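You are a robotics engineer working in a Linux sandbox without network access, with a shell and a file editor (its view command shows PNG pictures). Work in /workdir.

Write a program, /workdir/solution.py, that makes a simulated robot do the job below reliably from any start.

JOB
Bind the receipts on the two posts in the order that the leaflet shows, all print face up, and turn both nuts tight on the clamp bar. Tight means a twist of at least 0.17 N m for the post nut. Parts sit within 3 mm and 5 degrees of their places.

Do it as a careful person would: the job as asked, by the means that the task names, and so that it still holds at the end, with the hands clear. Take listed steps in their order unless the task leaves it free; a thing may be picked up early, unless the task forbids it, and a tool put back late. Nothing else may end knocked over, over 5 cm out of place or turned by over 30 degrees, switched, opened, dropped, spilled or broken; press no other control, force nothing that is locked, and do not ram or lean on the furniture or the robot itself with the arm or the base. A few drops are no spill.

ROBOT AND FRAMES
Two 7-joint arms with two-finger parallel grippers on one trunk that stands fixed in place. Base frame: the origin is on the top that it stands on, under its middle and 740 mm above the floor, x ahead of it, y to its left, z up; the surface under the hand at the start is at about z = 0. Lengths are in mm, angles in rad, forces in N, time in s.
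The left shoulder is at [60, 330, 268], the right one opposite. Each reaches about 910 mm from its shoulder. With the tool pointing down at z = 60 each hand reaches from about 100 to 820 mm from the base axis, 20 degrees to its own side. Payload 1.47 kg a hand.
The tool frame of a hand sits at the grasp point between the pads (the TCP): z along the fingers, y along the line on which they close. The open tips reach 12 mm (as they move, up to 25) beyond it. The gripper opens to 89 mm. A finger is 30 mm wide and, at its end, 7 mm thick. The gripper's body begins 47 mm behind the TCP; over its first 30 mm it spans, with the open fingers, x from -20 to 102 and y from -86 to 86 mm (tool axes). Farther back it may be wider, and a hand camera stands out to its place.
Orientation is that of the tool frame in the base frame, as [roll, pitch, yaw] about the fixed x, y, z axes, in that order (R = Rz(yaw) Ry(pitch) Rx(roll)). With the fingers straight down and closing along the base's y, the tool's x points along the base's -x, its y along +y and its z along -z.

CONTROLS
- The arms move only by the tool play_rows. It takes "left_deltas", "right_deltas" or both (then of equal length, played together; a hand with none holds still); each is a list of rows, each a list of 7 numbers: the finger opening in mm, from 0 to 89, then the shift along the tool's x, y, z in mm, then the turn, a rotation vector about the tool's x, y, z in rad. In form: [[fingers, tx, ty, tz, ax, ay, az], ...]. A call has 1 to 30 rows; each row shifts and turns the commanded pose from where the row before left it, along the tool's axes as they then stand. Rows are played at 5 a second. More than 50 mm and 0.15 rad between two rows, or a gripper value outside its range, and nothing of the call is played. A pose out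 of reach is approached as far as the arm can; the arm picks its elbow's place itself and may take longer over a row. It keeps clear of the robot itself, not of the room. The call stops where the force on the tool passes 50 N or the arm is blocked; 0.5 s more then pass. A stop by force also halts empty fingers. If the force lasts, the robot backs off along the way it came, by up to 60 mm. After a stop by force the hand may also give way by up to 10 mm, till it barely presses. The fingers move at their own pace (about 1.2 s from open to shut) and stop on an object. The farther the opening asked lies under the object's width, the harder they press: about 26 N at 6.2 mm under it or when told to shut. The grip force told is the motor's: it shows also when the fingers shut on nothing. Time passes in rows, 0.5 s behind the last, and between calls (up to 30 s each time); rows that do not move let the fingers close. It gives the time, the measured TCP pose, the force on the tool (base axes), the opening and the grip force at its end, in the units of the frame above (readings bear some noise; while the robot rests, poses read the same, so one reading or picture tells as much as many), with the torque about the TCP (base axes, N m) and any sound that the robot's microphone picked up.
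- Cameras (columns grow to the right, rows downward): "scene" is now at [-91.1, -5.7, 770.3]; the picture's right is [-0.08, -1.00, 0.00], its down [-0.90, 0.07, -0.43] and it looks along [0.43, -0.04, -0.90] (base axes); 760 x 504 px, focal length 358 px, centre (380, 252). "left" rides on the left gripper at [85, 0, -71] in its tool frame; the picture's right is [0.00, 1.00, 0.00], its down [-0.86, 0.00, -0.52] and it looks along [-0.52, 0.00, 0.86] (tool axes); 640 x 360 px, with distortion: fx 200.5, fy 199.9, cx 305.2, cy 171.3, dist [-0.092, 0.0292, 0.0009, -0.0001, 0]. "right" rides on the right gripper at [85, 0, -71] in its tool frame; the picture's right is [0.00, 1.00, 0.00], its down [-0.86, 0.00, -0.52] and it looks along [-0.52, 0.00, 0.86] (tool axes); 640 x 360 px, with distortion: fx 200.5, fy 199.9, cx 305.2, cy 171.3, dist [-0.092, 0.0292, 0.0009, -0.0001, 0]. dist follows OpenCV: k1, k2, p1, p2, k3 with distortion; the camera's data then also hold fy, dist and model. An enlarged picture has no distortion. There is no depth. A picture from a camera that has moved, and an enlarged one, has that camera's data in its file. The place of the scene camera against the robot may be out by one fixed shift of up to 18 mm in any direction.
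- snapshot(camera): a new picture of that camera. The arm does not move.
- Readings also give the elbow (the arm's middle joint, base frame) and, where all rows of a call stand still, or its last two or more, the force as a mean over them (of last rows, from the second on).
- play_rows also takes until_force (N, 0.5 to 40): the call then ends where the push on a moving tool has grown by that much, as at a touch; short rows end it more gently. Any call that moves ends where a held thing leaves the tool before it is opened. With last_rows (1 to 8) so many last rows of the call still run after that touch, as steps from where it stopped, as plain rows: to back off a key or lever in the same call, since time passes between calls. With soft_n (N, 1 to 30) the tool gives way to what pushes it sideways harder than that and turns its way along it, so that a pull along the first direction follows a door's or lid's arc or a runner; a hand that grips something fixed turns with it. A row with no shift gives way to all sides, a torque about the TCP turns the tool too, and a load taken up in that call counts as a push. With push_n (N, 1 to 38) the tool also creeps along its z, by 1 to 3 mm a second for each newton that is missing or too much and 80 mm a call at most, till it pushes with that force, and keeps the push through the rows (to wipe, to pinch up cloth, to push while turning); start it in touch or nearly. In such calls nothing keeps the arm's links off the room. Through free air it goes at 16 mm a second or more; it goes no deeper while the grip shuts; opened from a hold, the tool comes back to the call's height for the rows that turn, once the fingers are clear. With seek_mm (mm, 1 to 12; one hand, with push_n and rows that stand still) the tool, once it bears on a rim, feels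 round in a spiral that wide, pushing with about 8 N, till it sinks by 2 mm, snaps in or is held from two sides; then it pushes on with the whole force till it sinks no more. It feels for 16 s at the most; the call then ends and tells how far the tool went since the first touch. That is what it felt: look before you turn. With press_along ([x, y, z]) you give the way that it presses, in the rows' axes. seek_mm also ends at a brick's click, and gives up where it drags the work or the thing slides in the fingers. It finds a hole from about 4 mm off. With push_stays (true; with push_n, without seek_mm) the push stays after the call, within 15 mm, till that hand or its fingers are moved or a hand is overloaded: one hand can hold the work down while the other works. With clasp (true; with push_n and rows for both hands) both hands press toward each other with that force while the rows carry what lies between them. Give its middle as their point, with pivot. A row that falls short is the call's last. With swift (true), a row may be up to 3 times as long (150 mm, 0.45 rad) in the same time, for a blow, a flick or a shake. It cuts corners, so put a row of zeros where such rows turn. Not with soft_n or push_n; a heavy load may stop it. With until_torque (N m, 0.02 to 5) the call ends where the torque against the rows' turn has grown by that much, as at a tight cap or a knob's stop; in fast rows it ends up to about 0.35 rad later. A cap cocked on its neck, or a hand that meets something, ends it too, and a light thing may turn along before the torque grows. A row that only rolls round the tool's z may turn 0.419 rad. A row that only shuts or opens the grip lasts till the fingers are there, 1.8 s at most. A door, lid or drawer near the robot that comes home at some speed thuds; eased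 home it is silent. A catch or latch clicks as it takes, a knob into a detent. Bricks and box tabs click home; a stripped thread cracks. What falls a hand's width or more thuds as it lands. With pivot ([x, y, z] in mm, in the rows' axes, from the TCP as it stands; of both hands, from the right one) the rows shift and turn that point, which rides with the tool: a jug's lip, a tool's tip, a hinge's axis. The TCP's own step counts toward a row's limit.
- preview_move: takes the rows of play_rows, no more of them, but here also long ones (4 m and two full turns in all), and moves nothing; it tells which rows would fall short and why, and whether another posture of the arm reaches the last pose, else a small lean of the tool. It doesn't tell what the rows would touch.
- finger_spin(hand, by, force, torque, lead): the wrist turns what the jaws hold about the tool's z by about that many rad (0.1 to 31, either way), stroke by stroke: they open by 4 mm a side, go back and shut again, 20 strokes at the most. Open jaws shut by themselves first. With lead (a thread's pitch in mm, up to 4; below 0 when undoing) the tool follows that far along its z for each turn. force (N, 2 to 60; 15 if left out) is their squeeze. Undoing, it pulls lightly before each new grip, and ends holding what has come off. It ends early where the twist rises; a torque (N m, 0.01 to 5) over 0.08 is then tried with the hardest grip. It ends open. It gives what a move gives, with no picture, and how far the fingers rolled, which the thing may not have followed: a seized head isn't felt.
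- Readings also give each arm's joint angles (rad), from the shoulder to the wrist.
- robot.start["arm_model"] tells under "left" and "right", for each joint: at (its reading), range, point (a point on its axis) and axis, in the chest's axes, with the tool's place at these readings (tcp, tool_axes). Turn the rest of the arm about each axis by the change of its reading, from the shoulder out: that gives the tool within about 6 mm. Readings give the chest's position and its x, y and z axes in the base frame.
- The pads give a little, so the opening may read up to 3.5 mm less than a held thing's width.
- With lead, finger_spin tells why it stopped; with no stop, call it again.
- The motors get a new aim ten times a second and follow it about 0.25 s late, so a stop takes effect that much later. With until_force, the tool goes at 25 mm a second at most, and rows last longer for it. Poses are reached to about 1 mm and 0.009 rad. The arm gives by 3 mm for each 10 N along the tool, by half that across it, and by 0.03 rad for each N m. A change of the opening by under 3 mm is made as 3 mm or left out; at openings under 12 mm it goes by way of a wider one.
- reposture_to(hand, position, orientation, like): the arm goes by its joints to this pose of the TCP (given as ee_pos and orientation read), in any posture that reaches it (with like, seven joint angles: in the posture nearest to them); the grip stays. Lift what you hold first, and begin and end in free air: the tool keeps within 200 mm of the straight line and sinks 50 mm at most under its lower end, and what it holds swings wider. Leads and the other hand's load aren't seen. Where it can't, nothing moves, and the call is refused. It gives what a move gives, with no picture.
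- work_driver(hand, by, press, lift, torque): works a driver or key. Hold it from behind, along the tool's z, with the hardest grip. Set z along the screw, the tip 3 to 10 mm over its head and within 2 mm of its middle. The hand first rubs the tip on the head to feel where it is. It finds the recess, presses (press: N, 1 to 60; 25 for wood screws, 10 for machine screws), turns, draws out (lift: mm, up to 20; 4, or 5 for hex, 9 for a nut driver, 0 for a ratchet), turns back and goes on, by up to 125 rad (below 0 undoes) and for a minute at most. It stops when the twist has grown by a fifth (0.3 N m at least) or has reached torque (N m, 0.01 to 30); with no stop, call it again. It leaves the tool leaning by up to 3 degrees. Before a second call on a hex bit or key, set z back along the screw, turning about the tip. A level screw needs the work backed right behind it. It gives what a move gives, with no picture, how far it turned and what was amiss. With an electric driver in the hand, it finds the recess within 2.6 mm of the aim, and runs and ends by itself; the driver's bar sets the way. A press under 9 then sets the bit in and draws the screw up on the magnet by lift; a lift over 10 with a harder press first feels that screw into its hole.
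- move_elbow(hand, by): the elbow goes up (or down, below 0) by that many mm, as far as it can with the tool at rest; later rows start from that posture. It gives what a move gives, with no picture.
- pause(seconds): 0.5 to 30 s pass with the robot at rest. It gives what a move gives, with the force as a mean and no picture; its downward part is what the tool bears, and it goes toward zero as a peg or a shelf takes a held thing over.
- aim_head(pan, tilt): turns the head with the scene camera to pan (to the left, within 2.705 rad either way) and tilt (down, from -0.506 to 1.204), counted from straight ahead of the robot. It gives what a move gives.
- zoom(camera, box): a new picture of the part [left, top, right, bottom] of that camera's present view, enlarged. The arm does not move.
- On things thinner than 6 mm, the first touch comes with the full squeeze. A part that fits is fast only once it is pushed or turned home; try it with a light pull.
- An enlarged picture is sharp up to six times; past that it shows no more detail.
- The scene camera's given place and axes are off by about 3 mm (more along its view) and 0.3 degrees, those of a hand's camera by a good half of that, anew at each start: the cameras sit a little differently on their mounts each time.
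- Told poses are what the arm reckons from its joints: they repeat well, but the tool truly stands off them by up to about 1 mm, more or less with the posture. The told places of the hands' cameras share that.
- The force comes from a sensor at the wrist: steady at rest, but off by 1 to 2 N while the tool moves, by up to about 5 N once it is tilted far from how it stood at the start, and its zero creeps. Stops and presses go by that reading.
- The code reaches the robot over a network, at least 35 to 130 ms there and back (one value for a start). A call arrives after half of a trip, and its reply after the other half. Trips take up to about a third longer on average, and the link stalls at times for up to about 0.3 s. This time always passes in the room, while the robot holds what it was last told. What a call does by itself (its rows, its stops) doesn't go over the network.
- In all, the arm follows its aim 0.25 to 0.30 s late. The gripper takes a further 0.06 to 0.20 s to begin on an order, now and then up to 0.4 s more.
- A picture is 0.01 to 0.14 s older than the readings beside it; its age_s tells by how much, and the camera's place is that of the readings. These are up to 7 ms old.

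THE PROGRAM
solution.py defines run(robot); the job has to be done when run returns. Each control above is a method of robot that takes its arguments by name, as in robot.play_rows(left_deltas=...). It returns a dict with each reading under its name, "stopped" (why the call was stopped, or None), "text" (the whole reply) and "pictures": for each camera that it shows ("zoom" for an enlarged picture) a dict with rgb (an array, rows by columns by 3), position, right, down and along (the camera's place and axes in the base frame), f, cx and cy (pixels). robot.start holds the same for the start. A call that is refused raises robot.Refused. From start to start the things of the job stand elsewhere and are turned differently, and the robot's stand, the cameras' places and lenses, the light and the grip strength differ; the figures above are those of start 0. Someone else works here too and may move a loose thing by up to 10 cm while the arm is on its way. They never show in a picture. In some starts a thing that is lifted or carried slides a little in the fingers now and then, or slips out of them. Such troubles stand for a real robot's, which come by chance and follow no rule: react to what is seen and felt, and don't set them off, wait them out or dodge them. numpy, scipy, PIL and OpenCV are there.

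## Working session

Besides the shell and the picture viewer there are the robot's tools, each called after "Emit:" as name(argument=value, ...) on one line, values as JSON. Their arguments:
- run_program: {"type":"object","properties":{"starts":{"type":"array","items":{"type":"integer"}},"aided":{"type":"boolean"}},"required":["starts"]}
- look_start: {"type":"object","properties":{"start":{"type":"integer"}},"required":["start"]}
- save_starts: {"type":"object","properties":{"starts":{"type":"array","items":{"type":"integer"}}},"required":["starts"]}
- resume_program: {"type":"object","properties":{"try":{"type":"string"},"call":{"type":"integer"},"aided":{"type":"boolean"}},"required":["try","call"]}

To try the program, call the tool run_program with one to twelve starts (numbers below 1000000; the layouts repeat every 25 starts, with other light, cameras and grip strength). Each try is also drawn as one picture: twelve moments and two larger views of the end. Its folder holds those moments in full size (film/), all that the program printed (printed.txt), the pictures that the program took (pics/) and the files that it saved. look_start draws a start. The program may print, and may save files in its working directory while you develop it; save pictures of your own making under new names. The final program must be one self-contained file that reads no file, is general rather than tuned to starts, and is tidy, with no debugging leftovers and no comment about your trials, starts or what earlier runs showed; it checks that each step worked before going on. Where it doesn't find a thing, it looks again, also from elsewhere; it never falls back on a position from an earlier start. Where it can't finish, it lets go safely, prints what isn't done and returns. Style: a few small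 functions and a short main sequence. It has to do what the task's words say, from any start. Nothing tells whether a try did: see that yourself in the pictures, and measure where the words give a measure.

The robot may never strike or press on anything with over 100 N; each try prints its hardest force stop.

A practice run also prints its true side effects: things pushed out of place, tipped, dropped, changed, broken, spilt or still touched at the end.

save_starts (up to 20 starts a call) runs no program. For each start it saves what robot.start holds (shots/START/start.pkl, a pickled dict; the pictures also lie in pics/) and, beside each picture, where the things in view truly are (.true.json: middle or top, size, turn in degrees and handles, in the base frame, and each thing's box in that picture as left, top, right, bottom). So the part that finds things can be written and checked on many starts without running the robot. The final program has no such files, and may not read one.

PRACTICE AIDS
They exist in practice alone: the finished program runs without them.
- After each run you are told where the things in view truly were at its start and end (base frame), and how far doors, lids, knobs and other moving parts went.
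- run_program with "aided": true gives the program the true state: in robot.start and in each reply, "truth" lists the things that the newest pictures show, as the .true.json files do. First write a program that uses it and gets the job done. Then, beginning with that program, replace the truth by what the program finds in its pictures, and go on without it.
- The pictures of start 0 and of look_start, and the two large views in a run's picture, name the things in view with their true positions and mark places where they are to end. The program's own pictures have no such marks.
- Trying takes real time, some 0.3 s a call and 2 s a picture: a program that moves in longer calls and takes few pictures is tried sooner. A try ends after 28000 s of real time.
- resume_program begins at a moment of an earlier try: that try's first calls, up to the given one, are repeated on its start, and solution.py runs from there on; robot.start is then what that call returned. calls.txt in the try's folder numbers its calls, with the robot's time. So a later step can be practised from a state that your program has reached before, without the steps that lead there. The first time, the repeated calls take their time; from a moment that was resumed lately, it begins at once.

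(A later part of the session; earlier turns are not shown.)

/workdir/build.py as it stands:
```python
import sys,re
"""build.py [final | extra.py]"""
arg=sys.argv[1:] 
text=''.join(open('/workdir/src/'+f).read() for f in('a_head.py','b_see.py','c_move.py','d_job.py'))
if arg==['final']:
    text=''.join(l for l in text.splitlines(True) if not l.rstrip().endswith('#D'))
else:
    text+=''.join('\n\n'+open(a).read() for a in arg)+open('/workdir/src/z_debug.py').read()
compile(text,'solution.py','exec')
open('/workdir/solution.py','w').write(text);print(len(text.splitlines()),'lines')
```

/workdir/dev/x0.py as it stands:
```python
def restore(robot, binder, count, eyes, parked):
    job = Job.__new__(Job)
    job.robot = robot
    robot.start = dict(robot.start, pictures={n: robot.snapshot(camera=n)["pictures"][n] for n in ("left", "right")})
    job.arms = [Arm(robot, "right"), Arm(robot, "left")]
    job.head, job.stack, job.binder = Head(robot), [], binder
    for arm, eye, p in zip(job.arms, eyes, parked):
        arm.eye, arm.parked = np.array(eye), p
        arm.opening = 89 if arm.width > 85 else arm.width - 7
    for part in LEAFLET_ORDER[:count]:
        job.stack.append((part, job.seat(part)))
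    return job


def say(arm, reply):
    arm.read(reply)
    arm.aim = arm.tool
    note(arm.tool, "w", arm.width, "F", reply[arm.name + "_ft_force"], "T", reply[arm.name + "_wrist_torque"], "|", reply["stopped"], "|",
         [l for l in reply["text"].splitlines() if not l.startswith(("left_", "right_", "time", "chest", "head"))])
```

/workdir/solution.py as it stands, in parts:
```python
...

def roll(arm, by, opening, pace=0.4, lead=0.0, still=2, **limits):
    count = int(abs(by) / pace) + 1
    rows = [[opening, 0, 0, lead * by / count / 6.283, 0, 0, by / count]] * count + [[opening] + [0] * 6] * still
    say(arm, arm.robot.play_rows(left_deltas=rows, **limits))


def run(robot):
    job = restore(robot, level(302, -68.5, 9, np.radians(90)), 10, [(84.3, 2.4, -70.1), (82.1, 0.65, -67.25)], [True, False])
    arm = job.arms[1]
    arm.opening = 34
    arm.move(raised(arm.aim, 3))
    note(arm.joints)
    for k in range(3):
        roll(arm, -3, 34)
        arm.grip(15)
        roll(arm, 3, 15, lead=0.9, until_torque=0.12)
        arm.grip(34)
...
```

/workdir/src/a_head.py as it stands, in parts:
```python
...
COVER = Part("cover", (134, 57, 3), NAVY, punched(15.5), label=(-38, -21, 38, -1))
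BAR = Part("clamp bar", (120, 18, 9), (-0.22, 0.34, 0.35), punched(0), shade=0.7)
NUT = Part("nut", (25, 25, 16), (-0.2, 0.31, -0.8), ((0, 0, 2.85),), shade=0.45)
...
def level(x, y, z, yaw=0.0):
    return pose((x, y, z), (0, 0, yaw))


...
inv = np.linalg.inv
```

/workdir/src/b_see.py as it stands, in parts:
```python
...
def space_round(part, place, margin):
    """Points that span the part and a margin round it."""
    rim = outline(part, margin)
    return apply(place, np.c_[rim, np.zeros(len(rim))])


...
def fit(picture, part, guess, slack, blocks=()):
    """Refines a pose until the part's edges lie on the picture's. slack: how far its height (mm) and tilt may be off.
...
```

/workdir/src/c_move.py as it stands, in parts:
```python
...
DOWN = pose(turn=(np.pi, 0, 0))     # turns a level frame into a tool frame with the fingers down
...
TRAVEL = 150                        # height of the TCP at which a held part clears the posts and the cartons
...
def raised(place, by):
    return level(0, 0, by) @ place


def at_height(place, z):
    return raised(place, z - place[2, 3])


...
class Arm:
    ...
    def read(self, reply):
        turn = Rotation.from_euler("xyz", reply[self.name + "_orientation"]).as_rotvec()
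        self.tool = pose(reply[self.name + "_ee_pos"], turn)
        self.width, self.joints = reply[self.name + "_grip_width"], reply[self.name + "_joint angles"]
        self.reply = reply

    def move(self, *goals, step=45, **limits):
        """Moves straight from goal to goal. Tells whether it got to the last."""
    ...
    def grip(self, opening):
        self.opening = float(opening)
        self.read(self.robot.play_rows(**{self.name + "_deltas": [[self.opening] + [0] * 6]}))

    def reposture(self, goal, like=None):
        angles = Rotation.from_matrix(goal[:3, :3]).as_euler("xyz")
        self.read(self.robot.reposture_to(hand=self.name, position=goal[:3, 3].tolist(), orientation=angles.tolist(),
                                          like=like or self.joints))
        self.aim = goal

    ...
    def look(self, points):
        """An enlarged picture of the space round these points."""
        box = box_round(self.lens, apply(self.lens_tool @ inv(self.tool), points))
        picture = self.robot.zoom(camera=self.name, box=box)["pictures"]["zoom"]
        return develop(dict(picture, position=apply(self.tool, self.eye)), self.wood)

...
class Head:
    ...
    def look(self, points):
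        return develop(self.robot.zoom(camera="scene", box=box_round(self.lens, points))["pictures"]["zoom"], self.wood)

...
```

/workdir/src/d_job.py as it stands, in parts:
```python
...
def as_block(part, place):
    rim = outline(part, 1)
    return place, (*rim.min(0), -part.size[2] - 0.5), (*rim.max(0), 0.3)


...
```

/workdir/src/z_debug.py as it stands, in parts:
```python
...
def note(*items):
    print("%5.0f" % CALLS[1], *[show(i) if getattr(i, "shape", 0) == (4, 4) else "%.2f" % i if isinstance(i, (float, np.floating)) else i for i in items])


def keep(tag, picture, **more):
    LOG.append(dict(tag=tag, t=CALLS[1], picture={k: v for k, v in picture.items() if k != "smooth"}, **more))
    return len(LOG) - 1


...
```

```bash
cd /workdir; cat runs/019_start0/printed.txt | sed -e 's/"left joints allow[^"]*"//' | cut -c1-260
```

```text
  611 [0.41, 0.056, 0.6, 2.374, -0.035, 0.71, -2.646]
  613 [288.5 -33.7 106.5 y-38.6 t0.6] w 34.00 F [-0.2, -0.2, 0.1] T [0.04, -0.02, 0.0] | None | []
  619 [287.5 -33.7 106.3 y149.0 t0.7] w 23.20 F [-3.4, -0.2, 1.1] T [0.08, -0.03, 0.04] | None | []
  620 0.05 [287.5 -33.7 92.4 y-0.0 t0.0] 0
  623 [288.4 -33.4 105.5 y-38.9 t0.9] w 33.50 F [-0.2, -0.1, 0.1] T [0.03, -0.03, 0.01] | None | []
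  627 [287.6 -34.1 105.2 y-114.1 t0.7] w 23.60 F [-0.5, 0.1, 0.1] T [0.01, -0.05, 0.05] | stopped in row 5 (left hand): the torque grew by the amount asked; the commanded pose is now the measured one | [, 'stopped in row 5 (left hand): the torque grew by the a
  628 0.09 [287.4 -34.3 92.0 y-0.0 t0.0] 1
  631 [288.0 -33.8 105.3 y57.9 t0.6] w 33.50 F [-0.3, 0.1, 0.1] T [-0.01, -0.03, 0.01] | None | []
  633 [287.4 -34.1 105.2 y52.3 t0.6] w 23.20 F [-1.1, -0.8, 0.3] T [0.01, 0.02, -0.12] | stopped in row 2 (left hand): the torque grew by the amount asked; the commanded pose is now the measured one | [, 'stopped in row 2 (left hand): the torque grew by the am
  634 0.25 [287.7 -33.7 92.0 y-0.0 t0.0] 2
  636 [287.6 -33.5 105.0 y109.6 t0.4] w 33.50 F [-0.4, -0.1, 0.1] T [0.01, -0.06, 0.0] | None | []
  639 [288.1 -35.5 100.4 y109.3 t0.4] w 24.40 F [-6.5, 9.2, 25.9] T [0.16, 0.14, -0.15] | None | []
  641 [288.0 -37.4 99.4 y99.4 t1.3] w 22.80 F [-0.7, 0.6, 1.2] T [-0.1, 0.09, -0.15] | stopped in row 6 (left hand): the torque grew by the amount asked; the commanded pose is now the measured one | [, 'stopped in row 6 (left hand): the torque grew by the amou
  642 [288.0 -37.4 99.4 y99.6 t1.3] w 22.80 F [-1.8, 0.8, 0.7] T [-0.1, 0.09, -0.09] | None | []
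  648 [288.7 -37.6 104.2 y157.0 t1.3] w 34.00 F [-0.1, 0.0, 0.2] T [0.0, 0.0, 0.01] | None | []
  651 [290.8 -35.5 100.5 y157.1 t0.7] w 24.40 F [-4.8, 10.1, 24.3] T [0.53, 0.1, -0.08] | None | []
  653 [289.5 -36.1 100.5 y142.7 t0.4] w 23.20 F [-1.4, 0.4, 0.7] T [0.11, -0.15, -0.17] | stopped in row 7 (left hand): the torque grew by the amount asked; the commanded pose is now the measured one | [, 'stopped in row 7 (left hand): the torque grew by the a
  654 [289.5 -36.1 100.5 y142.8 t0.4] w 23.20 F [-2.1, 0.0, 0.5] T [0.09, -0.1, -0.14] | None | []
  658 [289.4 -36.2 103.7 y161.4 t0.3] w 34.00 F [-0.5, 0.0, 0.1] T [0.01, -0.07, 0.0] | None | ["left hand out of reach, approached as far as the arm can: row 2 (row 2: the arm would meet the robot's body; short by 0.0 mm and 0.332 rad)", ]
  660 [291.1 -35.5 100.3 y161.4 t0.2] w 24.80 F [-8.7, 9.9, 27.4] T [0.23, 0.13, -0.05] | None | []
  663 [292.3 -38.5 100.3 y143.0 t0.2] w 23.20 F [-1.3, 1.2, 1.2] T [-0.01, -0.03, -0.08] | stopped in row 9 (left hand): the torque grew by the amount asked; the commanded pose is now the measured one | [, 'stopped in row 9 (left hand): the torque grew by the 
  664 [292.3 -38.5 100.3 y143.0 t0.2] w 23.20 F [-1.7, 0.8, 0.5] T [-0.01, -0.03, -0.1] | None | []
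  667 [292.5 -39.2 103.6 y161.4 t0.2] w 34.00 F [0.0, -0.1, 0.0] T [0.02, 0.0, 0.01] | None | ["left hand out of reach, approached as far as the arm can: row 2 (row 2: the arm would meet the robot's body; short by 0.0 mm and 0.332 rad)", ]
  671 [294.5 -36.7 100.2 y161.5 t0.1] w 24.80 F [-6.3, 9.6, 26.6] T [0.23, 0.18, -0.07] | None | []
  678 [289.9 -45.1 99.9 y104.7 t1.1] w 23.20 F [-12.9, -3.3, 25.8] T [-0.06, 0.26, 0.43] | None | []
  679 [290.0 -45.0 99.9 y104.7 t1.1] w 23.20 F [-12.5, -3.4, 25.5] T [-0.02, 0.3, 0.4] | None | []
  683 [290.5 -43.6 103.7 y161.8 t0.9] w 34.80 F [-0.2, 4.4, 0.1] T [0.08, -0.05, -0.02] | None | []
  686 [291.8 -44.2 100.3 y162.1 t1.0] w 23.20 F [-5.3, 9.8, 26.3] T [0.56, 0.3, -0.1] | None | []
  691 [292.2 -56.6 99.5 y104.2 t2.1] w 0.00 F [-1.1, -13.1, 24.5] T [0.09, 0.12, 0.1] | None | []
  692 [292.2 -56.5 99.5 y104.2 t2.1] w 0.00 F [-0.9, -12.9, 24.4] T [0.07, 0.16, 0.09] | None | []
  697 [294.0 -57.0 105.0 y160.9 t2.1] w 34.00 F [3.2, 0.0, 1.4] T [0.03, -0.09, -0.07] | None | []
  700 [293.1 -57.2 99.5 y160.8 t2.1] w 0.00 F [-7.2, 5.5, 23.9] T [0.3, 0.37, 0.0] | None | []
  705 [291.1 -63.0 99.9 y103.6 t2.5] w 0.00 F [-9.5, -4.0, 25.1] T [0.23, 0.34, 0.15] | None | []
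  706 [291.2 -63.0 99.9 y103.6 t2.5] w 0.00 F [-9.5, -3.9, 25.1] T [0.23, 0.34, 0.15] | None | []
end: robot time 710, calls 69, cpu 1
```

```bash
cd /workdir; for d in runs/011* runs/015* runs/018* runs/019*; do echo $d $(ls -l --time-style=full-iso $d/pics | sed -n '2p;$p' | awk '{print substr($7,1,8)}') $(stat -c %y $d/printed.txt | cut -c12-19) $(tail -1 $d/calls.txt); done; ls -l --time-style=full-iso runs/018_start0/pics | awk '{print substr($7,1,8),$9}' | grep png | tail -14; ls -l --time-style=full-iso runs/019_start0/pics | awk '{print substr($7,1,8),$9}' | grep png | tail -14; nproc; uptime
```

```text
runs/011_start1 00:00:00 00:00:00 18:54:16 65 72.8 s reposture_to
runs/011_start12 00:00:00 00:00:00 18:54:20 60 83.6 s preview_move
runs/011_start3 00:00:00 00:00:00 18:54:10 61 60.5 s reposture_to
runs/011_start5 00:00:00 00:00:00 18:54:23 67 87.0 s reposture_to
runs/015_start0 00:00:00 00:00:00 19:25:13 337 448.1 s reposture_to
runs/018_start0 00:00:00 00:00:00 20:06:46 365 678.2 s play_rows
runs/019_start0 00:00:00 00:00:00 20:37:05 429 710.5 s play_rows
00:00:00 372_left.png
00:00:00 373_right.png
00:00:00 375_scene.png
00:00:00 380_zoom.png
00:00:00 381_zoom.png
00:00:00 385_zoom.png
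00:00:00 395_zoom.png
00:00:00 396_zoom.png
00:00:00 399_zoom.png
00:00:00 402_zoom.png
00:00:00 405_zoom.png
00:00:00 408_zoom.png
00:00:00 410_zoom.png
00:00:00 407_zoom.png
00:00:00 408_left.png
00:00:00 409_right.png
00:00:00 411_scene.png
00:00:00 417_zoom.png
00:00:00 422_zoom.png
00:00:00 427_zoom.png
00:00:00 436_zoom.png
00:00:00 444_zoom.png
00:00:00 452_zoom.png
00:00:00 461_zoom.png
00:00:00 469_zoom.png
00:00:00 477_zoom.png
2
 20:39:12 up  3:04,  0 users,  load average: 0.02, 0.02, 0.00
```

```bash
cd /workdir; python - <<'E'
s=open('dev/x0.py').read()
s=s.replace('''("left_", "right_", "time", "chest", "head")''','''("left_", "right_", "time", "chest", "head", "left joints", "right joints", "stopped")''').replace('reply["stopped"], "|",','(reply["stopped"] or "")[:60], "|",')
s+='''

def roll(arm, by, opening, pace=0.4, lead=0.0, still=2, **limits):
    count = int(abs(by) / pace) + 1
    rows = [[opening, 0, 0, lead * by / count / 6.283, 0, 0, by / count]] * count + [[opening] + [0] * 6] * still
    say(arm, arm.robot.play_rows(**{arm.name + "_deltas": rows}, **limits))


def bar_yaw(job, arm):
    seat = job.stack[8][1]
    picture = arm.look(space_round(COVER, job.binder @ seat, 10))
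    blocks = arm.blocks() + [as_block(NUT, level(*arm.tool[:2, 3], 92)), as_block(BAR, job.binder @ job.stack[9][1])]
    place, quality = fit(picture, COVER, job.binder @ seat, (1, .003), blocks)
    job.binder = place @ inv(seat)
    note("      binder", quality, job.binder, keep("cover", picture, part="cover", place=place, blocks=blocks))
'''
open('dev/x0.py','w').write(s)
E
cat > dev/x3.py <<'E'
def run(robot):
    job = restore(robot, level(302, -68.5, 9, np.radians(90)), 10, [(84.3, 2.4, -70.1), (82.1, 0.65, -67.25)], [True, False])
    arm = job.arms[1]
    arm.opening = 34
    arm.reposture(level(287.6, -33.9, 107, np.radians(149)) @ DOWN)
    arm.grip(15)
    roll(arm, 3.3, 15, lead=0.9)
    bar_yaw(job, arm)
    for k in range(8):
        roll(arm, 0.25, 15, pace=0.1, lead=0.9)
        if k % 2:
            bar_yaw(job, arm)
    arm.grip(34)
    roll(arm, -1.6, 34)
    arm.grip(15)
    say(arm, robot.play_rows(left_deltas=[[15] + [0] * 6] * 3))
    say(arm, robot.play_rows(left_deltas=[[15] + [0] * 6] * 6, push_n=10, push_stays=True))
    for k in range(8):
        roll(arm, 0.1, 15, pace=0.06, push_n=10, push_stays=True)
        if k % 2:
            bar_yaw(job, arm)
    arm.grip(34)
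    arm.aim = arm.tool
    arm.move(at_height(arm.aim, TRAVEL))
E
python build.py dev/x0.py dev/x3.py
```

```text
846 lines
```

Emit:
resume_program(try="018_start0", call=360)

```text
start 0: the program ran to its end; ended at 645 s after 39 calls; force stops 0; side effects: none; picture: runs/020_start0/film.png
truly, at the start (base frame, mm): binder back middle [305.0, -68.0, 44.0], turned 91.0 degrees; receipt wad middle [306.0, 291.0, 6.0], turned -82.0 degrees; tab divider middle [309.0, -259.0, 13.0], turned -88.0 degrees; receipt wad middle [133.0, 201.0, 6.0], turned -93.0 degrees; tab divider middle [479.0, -254.0, 13.0], turned -88.0 degrees; receipt wad middle [443.0, 196.0, 6.0], turned -85.0 degrees; tab divider middle [224.0, -261.0, 13.0], turned -88.0 degrees; receipt wad middle [140.0, -77.0, 6.0], turned -158.0 degrees; tab divider middle [394.0, -256.0, 13.0], turned -88.0 degrees; binder cover middle [449.0, -15.0, 11.0], turned -107.0 degrees; clamp bar middle [377.0, 24.0, 5.0], turned -91.0 degrees; post nut middle [40.0, -223.0, 8.0], turned 110.0 degrees; post nut middle [308.0, 115.0, 8.0], turned 137.0 degrees; divider rest middle [352.0, -250.0, 6.0], turned -88.0 degrees; leaflet middle [632.0, -50.0, 133.0], turned -92.0 degrees; cover rest middle [475.0, -40.0, 6.0], turned -90.0 degrees
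truly, at the end (base frame, mm): binder back middle [302.0, -66.0, 44.0], turned 90.0 degrees; receipt wad middle [302.0, -72.0, 15.0], turned 90.0 degrees; tab divider middle [303.0, -65.0, 22.0], turned 90.0 degrees; receipt wad middle [303.0, -71.0, 29.0], turned 90.0 degrees; tab divider middle [303.0, -65.0, 35.0], turned 90.0 degrees; receipt wad middle [302.0, -72.0, 42.0], turned 90.0 degrees; tab divider middle [303.0, -65.0, 49.0], turned 89.0 degrees; receipt wad middle [302.0, -72.0, 56.0], turned 90.0 degrees; tab divider middle [302.0, -65.0, 62.0], turned 90.0 degrees; binder cover middle [303.0, -72.0, 65.0], turned 90.0 degrees; clamp bar middle [286.0, -72.0, 71.0], turned -90.0 degrees; post nut middle [40.0, -223.0, 8.0], turned 110.0 degrees; post nut middle [287.0, -32.0, 83.0], turned -173.0 degrees; cover rest middle [475.0, -40.0, 6.0], turned -90.0 degrees; divider rest middle [352.0, -250.0, 6.0], turned -88.0 degrees; leaflet middle [632.0, -50.0, 133.0], turned -92.0 degrees
nt 7 at its end (1 is at the shoulder); short by 0.0 mm and 0.087 rad)']
  619       binder 0.87 [303.3 -65.8 8.9 y89.6 t0.0] 2
  620 [287.1 -32.3 106.1 y73.7 t0.2] w 23.20 F [-2.9, 2.7, 1.1] T [0.1, -0.04, 0.01] |  | ['left hand out of reach, approached as far as the arm can: row 1 (row 1: joint 7 at its end (1 is at the shoulder); short by 0.0 mm and 0.087 rad)']
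  621 [287.1 -32.3 106.1 y73.7 t0.2] w 23.20 F [-3.0, 2.7, 1.0] T [0.09, -0.05, 0.01] |  | ['left hand out of reach, approached as far as the arm can: row 1 (row 1: joint 7 at its end (1 is at the shoulder); short by 0.0 mm and 0.087 rad)']
  621       binder 0.87 [303.2 -65.9 8.9 y89.6 t0.0] 3
  622 [287.1 -32.3 106.1 y73.8 t0.2] w 23.20 F [-2.8, 2.7, 1.1] T [0.08, -0.05, 0.0] |  | ['left hand out of reach, approached as far as the arm can: row 1 (row 1: joint 7 at its end (1 is at the shoulder); short by 0.0 mm and 0.087 rad)']
  622 [287.1 -32.3 106.1 y73.8 t0.2] w 23.20 F [-3.0, 2.9, 1.0] T [0.06, -0.02, 0.01] |  | ['left hand out of reach, approached as far as the arm can: row 1 (row 1: joint 7 at its end (1 is at the shoulder); short by 0.0 mm and 0.087 rad)']
  622       binder 0.93 [303.0 -65.8 9.0 y89.5 t0.0] 4
  626 [287.6 -34.0 105.8 y165.7 t0.1] w 34.40 F [-0.3, -0.2, 0.1] T [0.03, -0.02, 0.01] |  | []
  629 [287.8 -32.3 106.0 y165.7 t0.5] w 23.20 F [-0.1, 2.4, 0.9] T [0.29, 0.0, -0.01] |  | []
  631 [287.8 -32.3 105.9 y165.7 t0.2] w 23.20 F [-1.7, 5.9, 10.6] T [0.26, 0.04, -0.01] |  | []
  632 [287.7 -32.4 105.9 y160.1 t0.2] w 23.20 F [-1.9, 5.9, 8.8] T [0.17, -0.02, 0.03] |  | []
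  634 [287.7 -32.5 105.8 y154.5 t0.1] w 23.20 F [-2.0, 6.5, 10.9] T [0.14, -0.01, 0.02] |  | []
  634       binder 0.00 [302.6 -66.3 9.1 y89.8 t0.1] 5
  635 [287.6 -32.5 105.8 y149.0 t0.1] w 23.20 F [-1.7, 6.0, 9.0] T [0.08, -0.03, 0.03] |  | []
  637 [287.6 -32.6 105.7 y143.0 t0.1] w 23.20 F [-1.6, 6.2, 11.1] T [0.09, 0.04, 0.04] |  | []
  637       binder 0.00 [302.7 -66.6 8.9 y89.8 t0.1] 6
  638 [287.5 -32.7 105.7 y137.4 t0.1] w 23.20 F [-1.6, 5.4, 9.3] T [0.07, 0.04, 0.03] |  | []
  640 [287.5 -32.7 105.7 y131.8 t0.1] w 23.20 F [-1.9, 6.2, 11.1] T [0.08, 0.05, 0.02] |  | []
  640       binder 0.07 [302.8 -66.9 8.9 y89.7 t0.1] 7
  641 [287.4 -32.8 105.6 y126.1 t0.2] w 23.20 F [-1.9, 6.3, 11.2] T [0.1, 0.06, 0.04] |  | []
  643 [287.6 -33.0 105.5 y120.1 t0.2] w 23.20 F [-1.8, 5.9, 9.0] T [0.09, 0.0, 0.02] |  | []
  643       binder 0.86 [302.9 -67.1 8.6 y89.7 t0.1] 8
end: robot time 645, calls 39, cpu 1
```

```bash
cd /workdir; head -12 runs/020_start0/printed.txt | cut -c1-200
```

```text
  616 [287.1 -32.3 106.2 y73.7 t0.3] w 23.20 F [-2.6, 2.7, 0.7] T [0.09, -0.04, 0.01] |  | ['left hand out of reach, approached as far as the arm can: row 4 (row 4: joint 7 at its end (1 is at the sho
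  616       binder 0.87 [303.2 -65.9 9.0 y89.5 t0.0] 0
  616 [287.1 -32.3 106.2 y73.8 t0.3] w 23.20 F [-3.0, 2.9, 1.1] T [0.09, -0.04, 0.0] |  | ['left hand out of reach, approached as far as the arm can: row 1 (row 1: joint 7 at its end (1 is at the shou
  617 [287.1 -32.3 106.1 y73.8 t0.2] w 23.20 F [-3.0, 2.9, 1.2] T [0.09, -0.05, 0.01] |  | ['left hand out of reach, approached as far as the arm can: row 1 (row 1: joint 7 at its end (1 is at the sho
  617       binder 0.93 [303.1 -65.7 9.0 y89.5 t0.0] 1
  618 [287.1 -32.3 106.1 y73.7 t0.2] w 23.20 F [-2.9, 2.8, 1.1] T [0.11, -0.04, 0.01] |  | ['left hand out of reach, approached as far as the arm can: row 1 (row 1: joint 7 at its end (1 is at the sho
  619 [287.1 -32.3 106.1 y73.7 t0.2] w 23.20 F [-3.0, 2.8, 1.1] T [0.1, -0.05, 0.01] |  | ['left hand out of reach, approached as far as the arm can: row 1 (row 1: joint 7 at its end (1 is at the shou
  619       binder 0.87 [303.3 -65.8 8.9 y89.6 t0.0] 2
  620 [287.1 -32.3 106.1 y73.7 t0.2] w 23.20 F [-2.9, 2.7, 1.1] T [0.1, -0.04, 0.01] |  | ['left hand out of reach, approached as far as the arm can: row 1 (row 1: joint 7 at its end (1 is at the shou
  621 [287.1 -32.3 106.1 y73.7 t0.2] w 23.20 F [-3.0, 2.7, 1.0] T [0.09, -0.05, 0.01] |  | ['left hand out of reach, approached as far as the arm can: row 1 (row 1: joint 7 at its end (1 is at the sho
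  621       binder 0.87 [303.2 -65.9 8.9 y89.6 t0.0] 3
  622 [287.1 -32.3 106.1 y73.8 t0.2] w 23.20 F [-2.8, 2.7, 1.1] T [0.08, -0.05, 0.0] |  | ['left hand out of reach, approached as far as the arm can: row 1 (row 1: joint 7 at its end (1 is at the shou
```

```bash
cd /workdir; cat > dev/x3.py <<'E'
def run(robot):
    job = restore(robot, level(302, -68.5, 9, np.radians(90)), 10, [(84.3, 2.4, -70.1), (82.1, 0.65, -67.25)], [True, False])
    arm = job.arms[1]
    arm.opening = 34
    arm.move(raised(arm.aim, 3.7))
    print([k for k in arm.reply if not k.startswith("right")])
    arm.grip(15)
    roll(arm, 3.3, 15, lead=0.9)
    bar_yaw(job, arm)
    for k in range(8):
        roll(arm, 0.25, 15, pace=0.1, lead=0.9)
        if k % 2:
            bar_yaw(job, arm)
    note(arm.joints)
    arm.grip(34)
    roll(arm, -1.6, 34)
    arm.grip(15)
    say(arm, robot.play_rows(left_deltas=[[15] + [0] * 6] * 6, push_n=10, push_stays=True))
    for k in range(8):
        roll(arm, 0.1, 15, pace=0.06, push_n=10, push_stays=True)
        if k % 2:
            bar_yaw(job, arm)
    arm.grip(34)
    arm.aim = arm.tool
    arm.move(at_height(arm.aim, TRAVEL))
E
python build.py dev/x0.py dev/x3.py
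```

```text
847 lines
```

Emit:
resume_program(try="018_start0", call=360)

```text
start 0: the program ran to its end; ended at 644 s after 38 calls; force stops 0; side effects: none; picture: runs/021_start0/film.png
truly, at the start (base frame, mm): binder back middle [305.0, -68.0, 44.0], turned 91.0 degrees; receipt wad middle [306.0, 291.0, 6.0], turned -82.0 degrees; tab divider middle [309.0, -259.0, 13.0], turned -88.0 degrees; receipt wad middle [133.0, 201.0, 6.0], turned -93.0 degrees; tab divider middle [479.0, -254.0, 13.0], turned -88.0 degrees; receipt wad middle [443.0, 196.0, 6.0], turned -85.0 degrees; tab divider middle [224.0, -261.0, 13.0], turned -88.0 degrees; receipt wad middle [140.0, -77.0, 6.0], turned -158.0 degrees; tab divider middle [394.0, -256.0, 13.0], turned -88.0 degrees; binder cover middle [449.0, -15.0, 11.0], turned -107.0 degrees; clamp bar middle [377.0, 24.0, 5.0], turned -91.0 degrees; post nut middle [40.0, -223.0, 8.0], turned 110.0 degrees; post nut middle [308.0, 115.0, 8.0], turned 137.0 degrees; divider rest middle [352.0, -250.0, 6.0], turned -88.0 degrees; leaflet middle [632.0, -50.0, 133.0], turned -92.0 degrees; cover rest middle [475.0, -40.0, 6.0], turned -90.0 degrees
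truly, at the end (base frame, mm): binder back middle [302.0, -65.0, 44.0], turned 89.0 degrees; receipt wad middle [302.0, -72.0, 15.0], turned 89.0 degrees; tab divider middle [303.0, -65.0, 22.0], turned 89.0 degrees; receipt wad middle [303.0, -71.0, 29.0], turned 89.0 degrees; tab divider middle [303.0, -64.0, 35.0], turned 89.0 degrees; receipt wad middle [302.0, -72.0, 42.0], turned 89.0 degrees; tab divider middle [303.0, -65.0, 49.0], turned 89.0 degrees; receipt wad middle [302.0, -71.0, 56.0], turned 89.0 degrees; tab divider middle [302.0, -65.0, 62.0], turned 89.0 degrees; binder cover middle [303.0, -72.0, 65.0], turned 89.0 degrees; clamp bar middle [286.0, -72.0, 71.0], turned -90.0 degrees; post nut middle [40.0, -223.0, 8.0], turned 110.0 degrees; post nut middle [287.0, -31.0, 83.0], turned -173.0 degrees; cover rest middle [475.0, -40.0, 6.0], turned -90.0 degrees; divider rest middle [352.0, -250.0, 6.0], turned -88.0 degrees; leaflet middle [632.0, -50.0, 133.0], turned -92.0 degrees
as the arm can: row 1 (row 1: joint 7 at its end (1 is at the shoulder); short by 0.0 mm and 0.087 rad)']
  619       binder 1.00 [302.7 -65.5 9.2 y89.0 t0.1] 2
  620 [287.1 -32.2 106.8 y74.3 t0.5] w 23.20 F [-2.6, 3.6, 3.1] T [0.1, -0.01, 0.01] |  | ['left hand out of reach, approached as far as the arm can: row 1 (row 1: joint 7 at its end (1 is at the shoulder); short by 0.0 mm and 0.087 rad)']
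  621 [287.1 -32.2 106.8 y74.3 t0.5] w 23.20 F [-2.7, 3.5, 3.2] T [0.1, -0.01, 0.02] |  | ['left hand out of reach, approached as far as the arm can: row 1 (row 1: joint 7 at its end (1 is at the shoulder); short by 0.0 mm and 0.087 rad)']
  621       binder 0.88 [302.7 -65.6 9.0 y89.1 t0.1] 3
  622 [287.1 -32.2 106.8 y74.3 t0.5] w 23.20 F [-2.7, 3.6, 3.1] T [0.09, 0.0, 0.01] |  | ['left hand out of reach, approached as far as the arm can: row 1 (row 1: joint 7 at its end (1 is at the shoulder); short by 0.0 mm and 0.087 rad)']
  623 [287.1 -32.2 106.8 y74.3 t0.6] w 23.20 F [-2.7, 3.4, 3.2] T [0.12, -0.01, 0.01] |  | ['left hand out of reach, approached as far as the arm can: row 1 (row 1: joint 7 at its end (1 is at the shoulder); short by 0.0 mm and 0.087 rad)']
  623       binder 1.00 [302.7 -65.5 9.2 y89.0 t0.1] 4
  623 [-0.284, 1.787, 1.897, 2.239, -1.538, 1.953, -3.061]
  626 [288.2 -33.0 106.2 y166.2 t0.9] w 34.40 F [-0.3, -0.1, -0.1] T [0.02, -0.03, 0.01] |  | []
  630 [288.6 -31.9 106.2 y166.1 t0.6] w 23.20 F [-1.6, 5.5, 10.5] T [0.22, 0.01, -0.02] |  | []
  632 [288.5 -31.9 106.1 y160.6 t0.5] w 23.20 F [-1.2, 5.3, 8.8] T [0.12, 0.02, 0.02] |  | []
  633 [288.4 -32.1 106.0 y154.7 t0.4] w 23.20 F [-1.7, 5.9, 10.8] T [0.14, -0.02, 0.03] |  | []
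  633       binder 0.00 [302.7 -66.2 9.2 y89.4 t0.1] 5
  634 [288.3 -32.2 106.0 y149.0 t0.4] w 23.20 F [-1.7, 5.8, 10.9] T [0.11, -0.01, 0.03] |  | []
  636 [288.2 -32.3 106.0 y143.4 t0.3] w 23.20 F [-1.9, 6.0, 11.3] T [0.11, -0.02, 0.02] |  | []
  636       binder 0.00 [302.9 -66.4 9.0 y89.4 t0.1] 6
  638 [288.2 -32.4 106.0 y137.8 t0.5] w 23.20 F [-1.3, 5.4, 9.4] T [0.15, 0.06, 0.05] |  | []
  639 [288.1 -32.6 106.0 y131.8 t0.5] w 23.20 F [-1.7, 6.0, 11.2] T [0.22, -0.02, 0.02] |  | []
  639       binder 0.07 [303.0 -66.5 8.9 y89.3 t0.1] 7
  640 [288.0 -32.6 105.9 y126.2 t0.6] w 23.20 F [-1.0, 2.5, 8.5] T [0.18, 0.01, 0.02] |  | []
  642 [287.9 -32.7 105.9 y120.4 t0.7] w 23.20 F [-1.6, 3.0, 10.5] T [0.13, 0.0, 0.04] |  | []
  642       binder 0.86 [303.0 -66.9 9.0 y89.3 t0.1] 8
end: robot time 644, calls 38, cpu 1
```

```bash
cd /workdir; head -14 runs/021_start0/printed.txt | cut -c1-500
```

```text
['stopped', 'text', 'time', 'left_ee_pos', 'left_orientation', 'left_ft_force', 'left_wrist_torque', 'left_grip_width', 'left_grasp_force', 'left_joint angles', 'left_elbow', "left joints allow a turn about the tool's z of", 'chest position', 'chest axes', 'head pan, tilt', 'pictures']
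  616 [287.1 -32.2 106.8 y74.3 t0.5] w 23.20 F [-1.8, 5.1, 0.6] T [0.07, -0.06, 0.01] |  | ['left hand out of reach, approached as far as the arm can: row 4 (row 4: joint 7 at its end (1 is at the shoulder); short by 0.0 mm and 0.157 rad)']
  616       binder 1.00 [302.7 -65.5 9.2 y89.0 t0.0] 0
  617 [287.0 -32.2 106.8 y74.3 t0.5] w 23.20 F [-2.7, 3.5, 3.1] T [0.1, -0.05, 0.02] |  | ['left hand out of reach, approached as far as the arm can: row 1 (row 1: joint 7 at its end (1 is at the shoulder); short by 1.0 mm and 0.087 rad)']
  618 [287.1 -32.2 106.8 y74.3 t0.5] w 23.20 F [-2.7, 3.6, 3.2] T [0.1, -0.02, 0.02] |  | ['left hand out of reach, approached as far as the arm can: row 1 (row 1: joint 7 at its end (1 is at the shoulder); short by 0.0 mm and 0.087 rad)']
  618       binder 0.88 [302.8 -65.6 9.0 y89.1 t0.0] 1
  618 [287.1 -32.2 106.8 y74.3 t0.5] w 23.20 F [-2.9, 3.5, 3.1] T [0.1, -0.03, 0.03] |  | ['left hand out of reach, approached as far as the arm can: row 1 (row 1: joint 7 at its end (1 is at the shoulder); short by 0.0 mm and 0.087 rad)']
  619 [287.1 -32.2 106.8 y74.3 t0.5] w 23.20 F [-2.8, 3.6, 3.1] T [0.1, -0.02, 0.01] |  | ['left hand out of reach, approached as far as the arm can: row 1 (row 1: joint 7 at its end (1 is at the shoulder); short by 0.0 mm and 0.087 rad)']
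  619       binder 1.00 [302.7 -65.5 9.2 y89.0 t0.1] 2
  620 [287.1 -32.2 106.8 y74.3 t0.5] w 23.20 F [-2.6, 3.6, 3.1] T [0.1, -0.01, 0.01] |  | ['left hand out of reach, approached as far as the arm can: row 1 (row 1: joint 7 at its end (1 is at the shoulder); short by 0.0 mm and 0.087 rad)']
  621 [287.1 -32.2 106.8 y74.3 t0.5] w 23.20 F [-2.7, 3.5, 3.2] T [0.1, -0.01, 0.02] |  | ['left hand out of reach, approached as far as the arm can: row 1 (row 1: joint 7 at its end (1 is at the shoulder); short by 0.0 mm and 0.087 rad)']
  621       binder 0.88 [302.7 -65.6 9.0 y89.1 t0.1] 3
  622 [287.1 -32.2 106.8 y74.3 t0.5] w 23.20 F [-2.7, 3.6, 3.1] T [0.09, 0.0, 0.01] |  | ['left hand out of reach, approached as far as the arm can: row 1 (row 1: joint 7 at its end (1 is at the shoulder); short by 0.0 mm and 0.087 rad)']
  623 [287.1 -32.2 106.8 y74.3 t0.6] w 23.20 F [-2.7, 3.4, 3.2] T [0.12, -0.01, 0.01] |  | ['left hand out of reach, approached as far as the arm can: row 1 (row 1: joint 7 at its end (1 is at the shoulder); short by 0.0 mm and 0.087 rad)']
```

```bash
cd /workdir; sed -i 's/    print(\[k for k in arm.reply.*/    roll(arm, -5.3, 34); note(arm.joints)/; s/roll(arm, 3.3, 15, lead=0.9)/roll(arm, 3.3, 15, lead=0.9); note(arm.joints)/' dev/x3.py; python build.py dev/x0.py dev/x3.py
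```

```text
847 lines
```

Emit:
resume_program(try="018_start0", call=360)

```text
start 0: the program ran to its end; ended at 653 s after 39 calls; force stops 0; side effects: none; picture: runs/022_start0/film.png
truly, at the start (base frame, mm): binder back middle [305.0, -68.0, 44.0], turned 91.0 degrees; receipt wad middle [306.0, 291.0, 6.0], turned -82.0 degrees; tab divider middle [309.0, -259.0, 13.0], turned -88.0 degrees; receipt wad middle [133.0, 201.0, 6.0], turned -93.0 degrees; tab divider middle [479.0, -254.0, 13.0], turned -88.0 degrees; receipt wad middle [443.0, 196.0, 6.0], turned -85.0 degrees; tab divider middle [224.0, -261.0, 13.0], turned -88.0 degrees; receipt wad middle [140.0, -77.0, 6.0], turned -158.0 degrees; tab divider middle [394.0, -256.0, 13.0], turned -88.0 degrees; binder cover middle [449.0, -15.0, 11.0], turned -107.0 degrees; clamp bar middle [377.0, 24.0, 5.0], turned -91.0 degrees; post nut middle [40.0, -223.0, 8.0], turned 110.0 degrees; post nut middle [308.0, 115.0, 8.0], turned 137.0 degrees; divider rest middle [352.0, -250.0, 6.0], turned -88.0 degrees; leaflet middle [632.0, -50.0, 133.0], turned -92.0 degrees; cover rest middle [475.0, -40.0, 6.0], turned -90.0 degrees
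truly, at the end (base frame, mm): binder back middle [303.0, -67.0, 44.0], turned 90.0 degrees; receipt wad middle [303.0, -74.0, 15.0], turned 90.0 degrees; tab divider middle [304.0, -67.0, 22.0], turned 90.0 degrees; receipt wad middle [304.0, -73.0, 28.0], turned 90.0 degrees; tab divider middle [304.0, -66.0, 35.0], turned 90.0 degrees; receipt wad middle [303.0, -74.0, 42.0], turned 90.0 degrees; tab divider middle [304.0, -67.0, 49.0], turned 89.0 degrees; receipt wad middle [303.0, -73.0, 55.0], turned 90.0 degrees; tab divider middle [303.0, -67.0, 62.0], turned 90.0 degrees; binder cover middle [304.0, -74.0, 64.0], turned 90.0 degrees; clamp bar middle [287.0, -74.0, 70.0], turned -90.0 degrees; post nut middle [40.0, -223.0, 8.0], turned 110.0 degrees; post nut middle [288.0, -33.0, 83.0], turned -50.0 degrees; cover rest middle [475.0, -40.0, 6.0], turned -90.0 degrees; divider rest middle [352.0, -250.0, 6.0], turned -88.0 degrees; leaflet middle [632.0, -50.0, 133.0], turned -92.0 degrees
, 0.419, 2.368, -0.016, 0.719, 2.642]
  619 [287.7 -33.8 107.0 y-96.2 t0.5] w 23.20 F [-3.4, 1.3, 3.0] T [0.07, 0.14, 0.08] |  | []
  619 [0.475, 0.058, 0.534, 2.365, -0.031, 0.724, -0.646]
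  619       binder 0.85 [303.2 -68.0 9.1 y89.8 t0.1] 0
  620 [287.8 -33.8 107.0 y-110.2 t0.8] w 23.20 F [-2.2, 0.8, 3.0] T [0.04, -0.03, 0.07] |  | []
  622 [287.8 -33.8 106.9 y-124.5 t0.6] w 23.20 F [-2.1, 1.1, 3.2] T [0.05, -0.08, 0.07] |  | []
  622       binder 0.76 [303.4 -68.6 9.1 y89.7 t0.1] 1
  624 [287.9 -33.8 106.9 y-138.9 t0.6] w 23.20 F [-1.5, 1.0, 3.2] T [0.05, -0.04, 0.09] |  | []
  626 [287.9 -33.8 106.8 y-153.2 t0.7] w 23.20 F [-0.6, -0.6, 0.4] T [0.02, -0.01, 0.02] |  | []
  626       binder 0.25 [303.2 -68.7 9.4 y89.8 t0.1] 2
  627 [287.9 -33.9 106.8 y-167.5 t0.6] w 23.20 F [0.1, -0.5, 0.1] T [-0.03, 0.01, 0.12] |  | []
  629 [288.0 -34.0 106.7 y178.2 t0.6] w 23.20 F [-0.2, 0.1, 0.3] T [-0.02, -0.05, 0.12] |  | []
  629       binder 0.44 [302.9 -68.7 9.6 y89.7 t0.2] 3
  630 [287.9 -34.0 106.7 y164.0 t0.6] w 23.20 F [-0.4, -0.6, 0.2] T [0.01, 0.01, 0.13] |  | []
  632 [288.0 -34.1 106.7 y149.9 t0.8] w 23.20 F [-0.6, -0.1, 0.7] T [0.01, -0.04, 0.11] |  | []
  632       binder 0.00 [303.2 -68.7 9.5 y89.7 t0.2] 4
  632 [0.394, 0.063, 0.614, 2.363, -0.037, 0.724, -2.632]
  635 [288.2 -33.7 106.5 y-118.9 t0.8] w 33.50 F [-0.2, 0.0, 0.3] T [0.0, -0.02, 0.01] |  | []
  639 [287.9 -33.6 106.2 y-119.0 t0.7] w 23.20 F [-3.1, 4.3, 9.6] T [0.1, 0.09, 0.0] |  | []
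  641 [287.8 -33.8 106.2 y-124.2 t0.7] w 23.20 F [-3.5, 4.5, 10.0] T [0.12, 0.04, 0.11] |  | []
  642 [287.8 -34.0 106.1 y-130.2 t0.6] w 23.20 F [-3.4, 5.6, 10.9] T [0.11, 0.01, 0.11] |  | []
  642       binder 0.90 [303.2 -68.8 9.2 y89.6 t0.2] 5
  644 [287.8 -33.9 106.0 y-135.8 t0.6] w 23.20 F [-2.5, 4.0, 9.5] T [0.18, 0.1, 0.12] |  | []
  645 [287.8 -34.0 105.9 y-141.5 t0.5] w 23.20 F [-3.4, 4.7, 10.1] T [0.05, 0.04, 0.12] |  | []
  645       binder 0.23 [303.2 -69.0 9.1 y89.7 t0.2] 6
  646 [287.9 -34.0 105.9 y-147.1 t0.7] w 23.20 F [-3.3, 3.4, 9.3] T [0.24, 0.05, 0.12] |  | []
  648 [287.8 -34.0 105.8 y-152.8 t0.5] w 23.20 F [-3.5, 4.7, 10.7] T [0.16, 0.11, 0.15] |  | []
  648       binder 0.25 [302.9 -68.9 9.3 y89.6 t0.3] 7
  649 [287.8 -34.1 105.8 y-158.7 t0.5] w 23.20 F [-2.8, 3.3, 8.6] T [-0.01, 0.08, 0.12] |  | []
  651 [288.1 -34.0 105.7 y-164.4 t0.6] w 23.20 F [-2.8, 4.2, 9.7] T [0.17, 0.06, 0.12] |  | []
  651       binder 0.28 [303.0 -69.0 9.4 y89.6 t0.3] 8
end: robot time 653, calls 39, cpu 1
```

```bash
cd /workdir; head -16 runs/022_start0/printed.txt | cut -c1-200
```

```text
  615 [288.3 -33.8 107.6 y93.0 t0.8] w 34.00 F [-0.2, -0.1, 0.2] T [0.01, -0.03, 0.01] |  | []
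  615 [0.59, 0.051, 0.419, 2.368, -0.016, 0.719, 2.642]
  619 [287.7 -33.8 107.0 y-96.2 t0.5] w 23.20 F [-3.4, 1.3, 3.0] T [0.07, 0.14, 0.08] |  | []
  619 [0.475, 0.058, 0.534, 2.365, -0.031, 0.724, -0.646]
  619       binder 0.85 [303.2 -68.0 9.1 y89.8 t0.1] 0
  620 [287.8 -33.8 107.0 y-110.2 t0.8] w 23.20 F [-2.2, 0.8, 3.0] T [0.04, -0.03, 0.07] |  | []
  622 [287.8 -33.8 106.9 y-124.5 t0.6] w 23.20 F [-2.1, 1.1, 3.2] T [0.05, -0.08, 0.07] |  | []
  622       binder 0.76 [303.4 -68.6 9.1 y89.7 t0.1] 1
  624 [287.9 -33.8 106.9 y-138.9 t0.6] w 23.20 F [-1.5, 1.0, 3.2] T [0.05, -0.04, 0.09] |  | []
  626 [287.9 -33.8 106.8 y-153.2 t0.7] w 23.20 F [-0.6, -0.6, 0.4] T [0.02, -0.01, 0.02] |  | []
  626       binder 0.25 [303.2 -68.7 9.4 y89.8 t0.1] 2
  627 [287.9 -33.9 106.8 y-167.5 t0.6] w 23.20 F [0.1, -0.5, 0.1] T [-0.03, 0.01, 0.12] |  | []
  629 [288.0 -34.0 106.7 y178.2 t0.6] w 23.20 F [-0.2, 0.1, 0.3] T [-0.02, -0.05, 0.12] |  | []
  629       binder 0.44 [302.9 -68.7 9.6 y89.7 t0.2] 3
  630 [287.9 -34.0 106.7 y164.0 t0.6] w 23.20 F [-0.4, -0.6, 0.2] T [0.01, 0.01, 0.13] |  | []
  632 [288.0 -34.1 106.7 y149.9 t0.8] w 23.20 F [-0.6, -0.1, 0.7] T [0.01, -0.04, 0.11] |  | []
```

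```bash
cd /workdir; cat > dev/x3.py <<'E'
def run(robot):
    job = restore(robot, level(302, -68.5, 9, np.radians(90)), 10, [(84.3, 2.4, -70.1), (82.1, 0.65, -67.25)], [True, False])
    arm = job.arms[1]
    arm.opening = 34
    arm.move(raised(arm.aim, 3.2))
    roll(arm, -5.3, 34)
    arm.grip(15)
    roll(arm, 5.3, 15, lead=0.9)
    arm.grip(34)
    roll(arm, -5.3, 34)
    arm.grip(15)
    for k in range(14):
        roll(arm, 0.2, 15, pace=0.11, lead=0.9)
        if k % 3 == 1:
            bar_yaw(job, arm)
    say(arm, robot.play_rows(left_deltas=[[15] + [0] * 6] * 6, push_n=10, push_stays=True))
    for k in range(6):
        roll(arm, 0.2, 15, pace=0.11, push_n=10, push_stays=True)
        if k % 2:
            bar_yaw(job, arm)
    arm.grip(34)
    arm.aim = arm.tool
    arm.move(at_height(arm.aim, TRAVEL))
E
python build.py dev/x0.py dev/x3.py
```

```text
845 lines
```

Emit:
resume_program(try="018_start0", call=360)

```text
start 0: the program ran to its end; ended at 662 s after 42 calls; force stops 0; side effects: none; picture: runs/023_start0/film.png
truly, at the start (base frame, mm): binder back middle [305.0, -68.0, 44.0], turned 91.0 degrees; receipt wad middle [306.0, 291.0, 6.0], turned -82.0 degrees; tab divider middle [309.0, -259.0, 13.0], turned -88.0 degrees; receipt wad middle [133.0, 201.0, 6.0], turned -93.0 degrees; tab divider middle [479.0, -254.0, 13.0], turned -88.0 degrees; receipt wad middle [443.0, 196.0, 6.0], turned -85.0 degrees; tab divider middle [224.0, -261.0, 13.0], turned -88.0 degrees; receipt wad middle [140.0, -77.0, 6.0], turned -158.0 degrees; tab divider middle [394.0, -256.0, 13.0], turned -88.0 degrees; binder cover middle [449.0, -15.0, 11.0], turned -107.0 degrees; clamp bar middle [377.0, 24.0, 5.0], turned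 -91.0 degrees; post nut middle [40.0, -223.0, 8.0], turned 110.0 degrees; post nut middle [308.0, 115.0, 8.0], turned 137.0 degrees; divider rest middle [352.0, -250.0, 6.0], turned -88.0 degrees; leaflet middle [632.0, -50.0, 133.0], turned -92.0 degrees; cover rest middle [475.0, -40.0, 6.0], turned -90.0 degrees
truly, at the end (base frame, mm): binder back middle [277.0, -70.0, 44.0], turned 45.0 degrees; receipt wad middle [272.0, -74.0, 15.0], turned 45.0 degrees; tab divider middle [278.0, -69.0, 22.0], turned 45.0 degrees; receipt wad middle [273.0, -74.0, 28.0], turned 45.0 degrees; tab divider middle [278.0, -69.0, 35.0], turned 45.0 degrees; receipt wad middle [272.0, -74.0, 42.0], turned 45.0 degrees; tab divider middle [278.0, -69.0, 49.0], turned 45.0 degrees; receipt wad middle [272.0, -74.0, 55.0], turned 45.0 degrees; tab divider middle [277.0, -69.0, 62.0], turned 45.0 degrees; binder cover middle [273.0, -74.0, 64.0], turned 45.0 degrees; clamp bar middle [261.0, -63.0, 70.0], turned -134.0 degrees; post nut middle [40.0, -223.0, 8.0], turned 110.0 degrees; post nut middle [290.0, -35.0, 82.0], turned 178.0 degrees; cover rest middle [475.0, -40.0, 6.0], turned -90.0 degrees; divider rest middle [352.0, -250.0, 6.0], turned -88.0 degrees; leaflet middle [632.0, -50.0, 133.0], turned -92.0 degrees
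.50 F [-0.6, -0.2, 0.4] T [0.03, -0.07, 0.02] |  | []
  628 [288.7 -33.7 105.0 y81.7 t0.8] w 24.80 F [-0.9, 2.7, 0.9] T [0.03, -0.02, 0.13] |  | []
  630 [288.5 -34.0 105.0 y70.3 t0.8] w 24.80 F [-1.2, 0.9, 0.9] T [0.01, -0.06, 0.1] |  | []
  630       binder 0.82 [303.8 -68.6 8.9 y89.0 t0.0] 0
  631 [288.4 -34.1 105.0 y58.7 t0.7] w 24.40 F [-0.3, -0.8, 0.2] T [0.0, -0.05, 0.01] |  | []
  633 [288.3 -34.1 105.0 y47.5 t0.7] w 23.20 F [-0.2, -0.8, 0.0] T [0.03, -0.02, 0.09] |  | []
  634 [288.2 -34.0 104.9 y35.9 t0.5] w 23.20 F [-0.5, -0.7, 0.1] T [0.05, -0.02, 0.13] |  | []
  634       binder 0.98 [303.7 -68.4 9.8 y88.9 t0.0] 1
  636 [287.8 -33.7 105.0 y24.5 t0.6] w 23.20 F [-0.7, -1.0, 0.2] T [0.06, 0.01, 0.08] |  | []
  637 [287.9 -33.6 105.0 y13.1 t0.6] w 23.20 F [0.0, -0.1, 0.2] T [0.03, 0.03, 0.13] |  | []
  638 [287.8 -33.6 105.0 y1.4 t0.5] w 23.20 F [0.3, 0.0, 0.1] T [0.06, 0.0, 0.11] |  | []
  638       binder 0.99 [303.2 -68.4 9.8 y88.8 t0.1] 2
  640 [288.0 -33.1 104.8 y-9.9 t0.5] w 23.20 F [0.7, 2.3, 0.2] T [0.07, -0.02, 0.12] |  | []
  641 [289.1 -33.6 104.8 y-21.1 t0.4] w 23.20 F [1.3, 2.6, 0.2] T [0.1, -0.04, 0.17] |  | []
  644 [288.3 -33.5 105.2 y-33.0 t0.4] w 23.20 F [1.1, 1.7, -1.3] T [0.1, -0.02, 0.1] |  | []
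  644       binder 0.26 [303.9 -74.0 9.9 y85.4 t0.1] 3
  645 [287.8 -34.2 105.2 y-44.3 t0.7] w 23.20 F [0.9, 0.0, -2.1] T [0.02, -0.06, 0.12] |  | []
  646 [287.6 -34.3 105.1 y-55.8 t0.7] w 23.20 F [0.7, -1.1, -1.9] T [0.02, 0.04, 0.15] |  | []
  648 [288.3 -34.2 105.5 y-67.2 t0.6] w 23.20 F [1.2, -0.1, -0.9] T [0.05, 0.09, 0.1] |  | []
  648       binder 0.16 [302.8 -73.5 9.7 y87.3 t0.1] 4
  650 [289.2 -34.8 104.8 y-67.3 t0.6] w 23.20 F [-1.2, 5.2, 9.7] T [0.19, 0.09, 0.1] |  | []
  651 [289.3 -34.8 104.8 y-78.4 t0.5] w 23.20 F [-1.4, 5.2, 9.9] T [0.2, 0.09, 0.15] |  | []
  653 [289.4 -34.8 104.7 y-89.8 t0.7] w 23.20 F [0.7, 5.6, 10.9] T [0.1, 0.02, 0.15] |  | []
  653       binder 0.12 [302.6 -62.1 9.7 y83.5 t0.1] 5
  654 [289.5 -34.9 104.7 y-101.6 t0.6] w 23.20 F [0.5, 4.9, 9.5] T [0.17, 0.04, 0.17] |  | []
  656 [289.6 -34.9 104.6 y-112.6 t0.6] w 23.60 F [0.2, 4.6, 10.8] T [0.19, 0.06, 0.16] |  | []
  656       binder 0.08 [304.1 -61.2 9.6 y80.2 t0.1] 6
  657 [289.3 -35.5 103.8 y-124.1 t0.9] w 24.40 F [0.1, 2.6, 9.2] T [0.1, 0.06, 0.26] |  | []
  658 [288.6 -36.1 102.5 y-136.0 t1.0] w 24.80 F [-2.2, 2.4, 10.3] T [0.08, 0.05, 0.15] |  | []
  658       binder 0.01 [298.9 -76.2 10.1 y82.8 t0.1] 7
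end: robot time 662, calls 42, cpu 1
```

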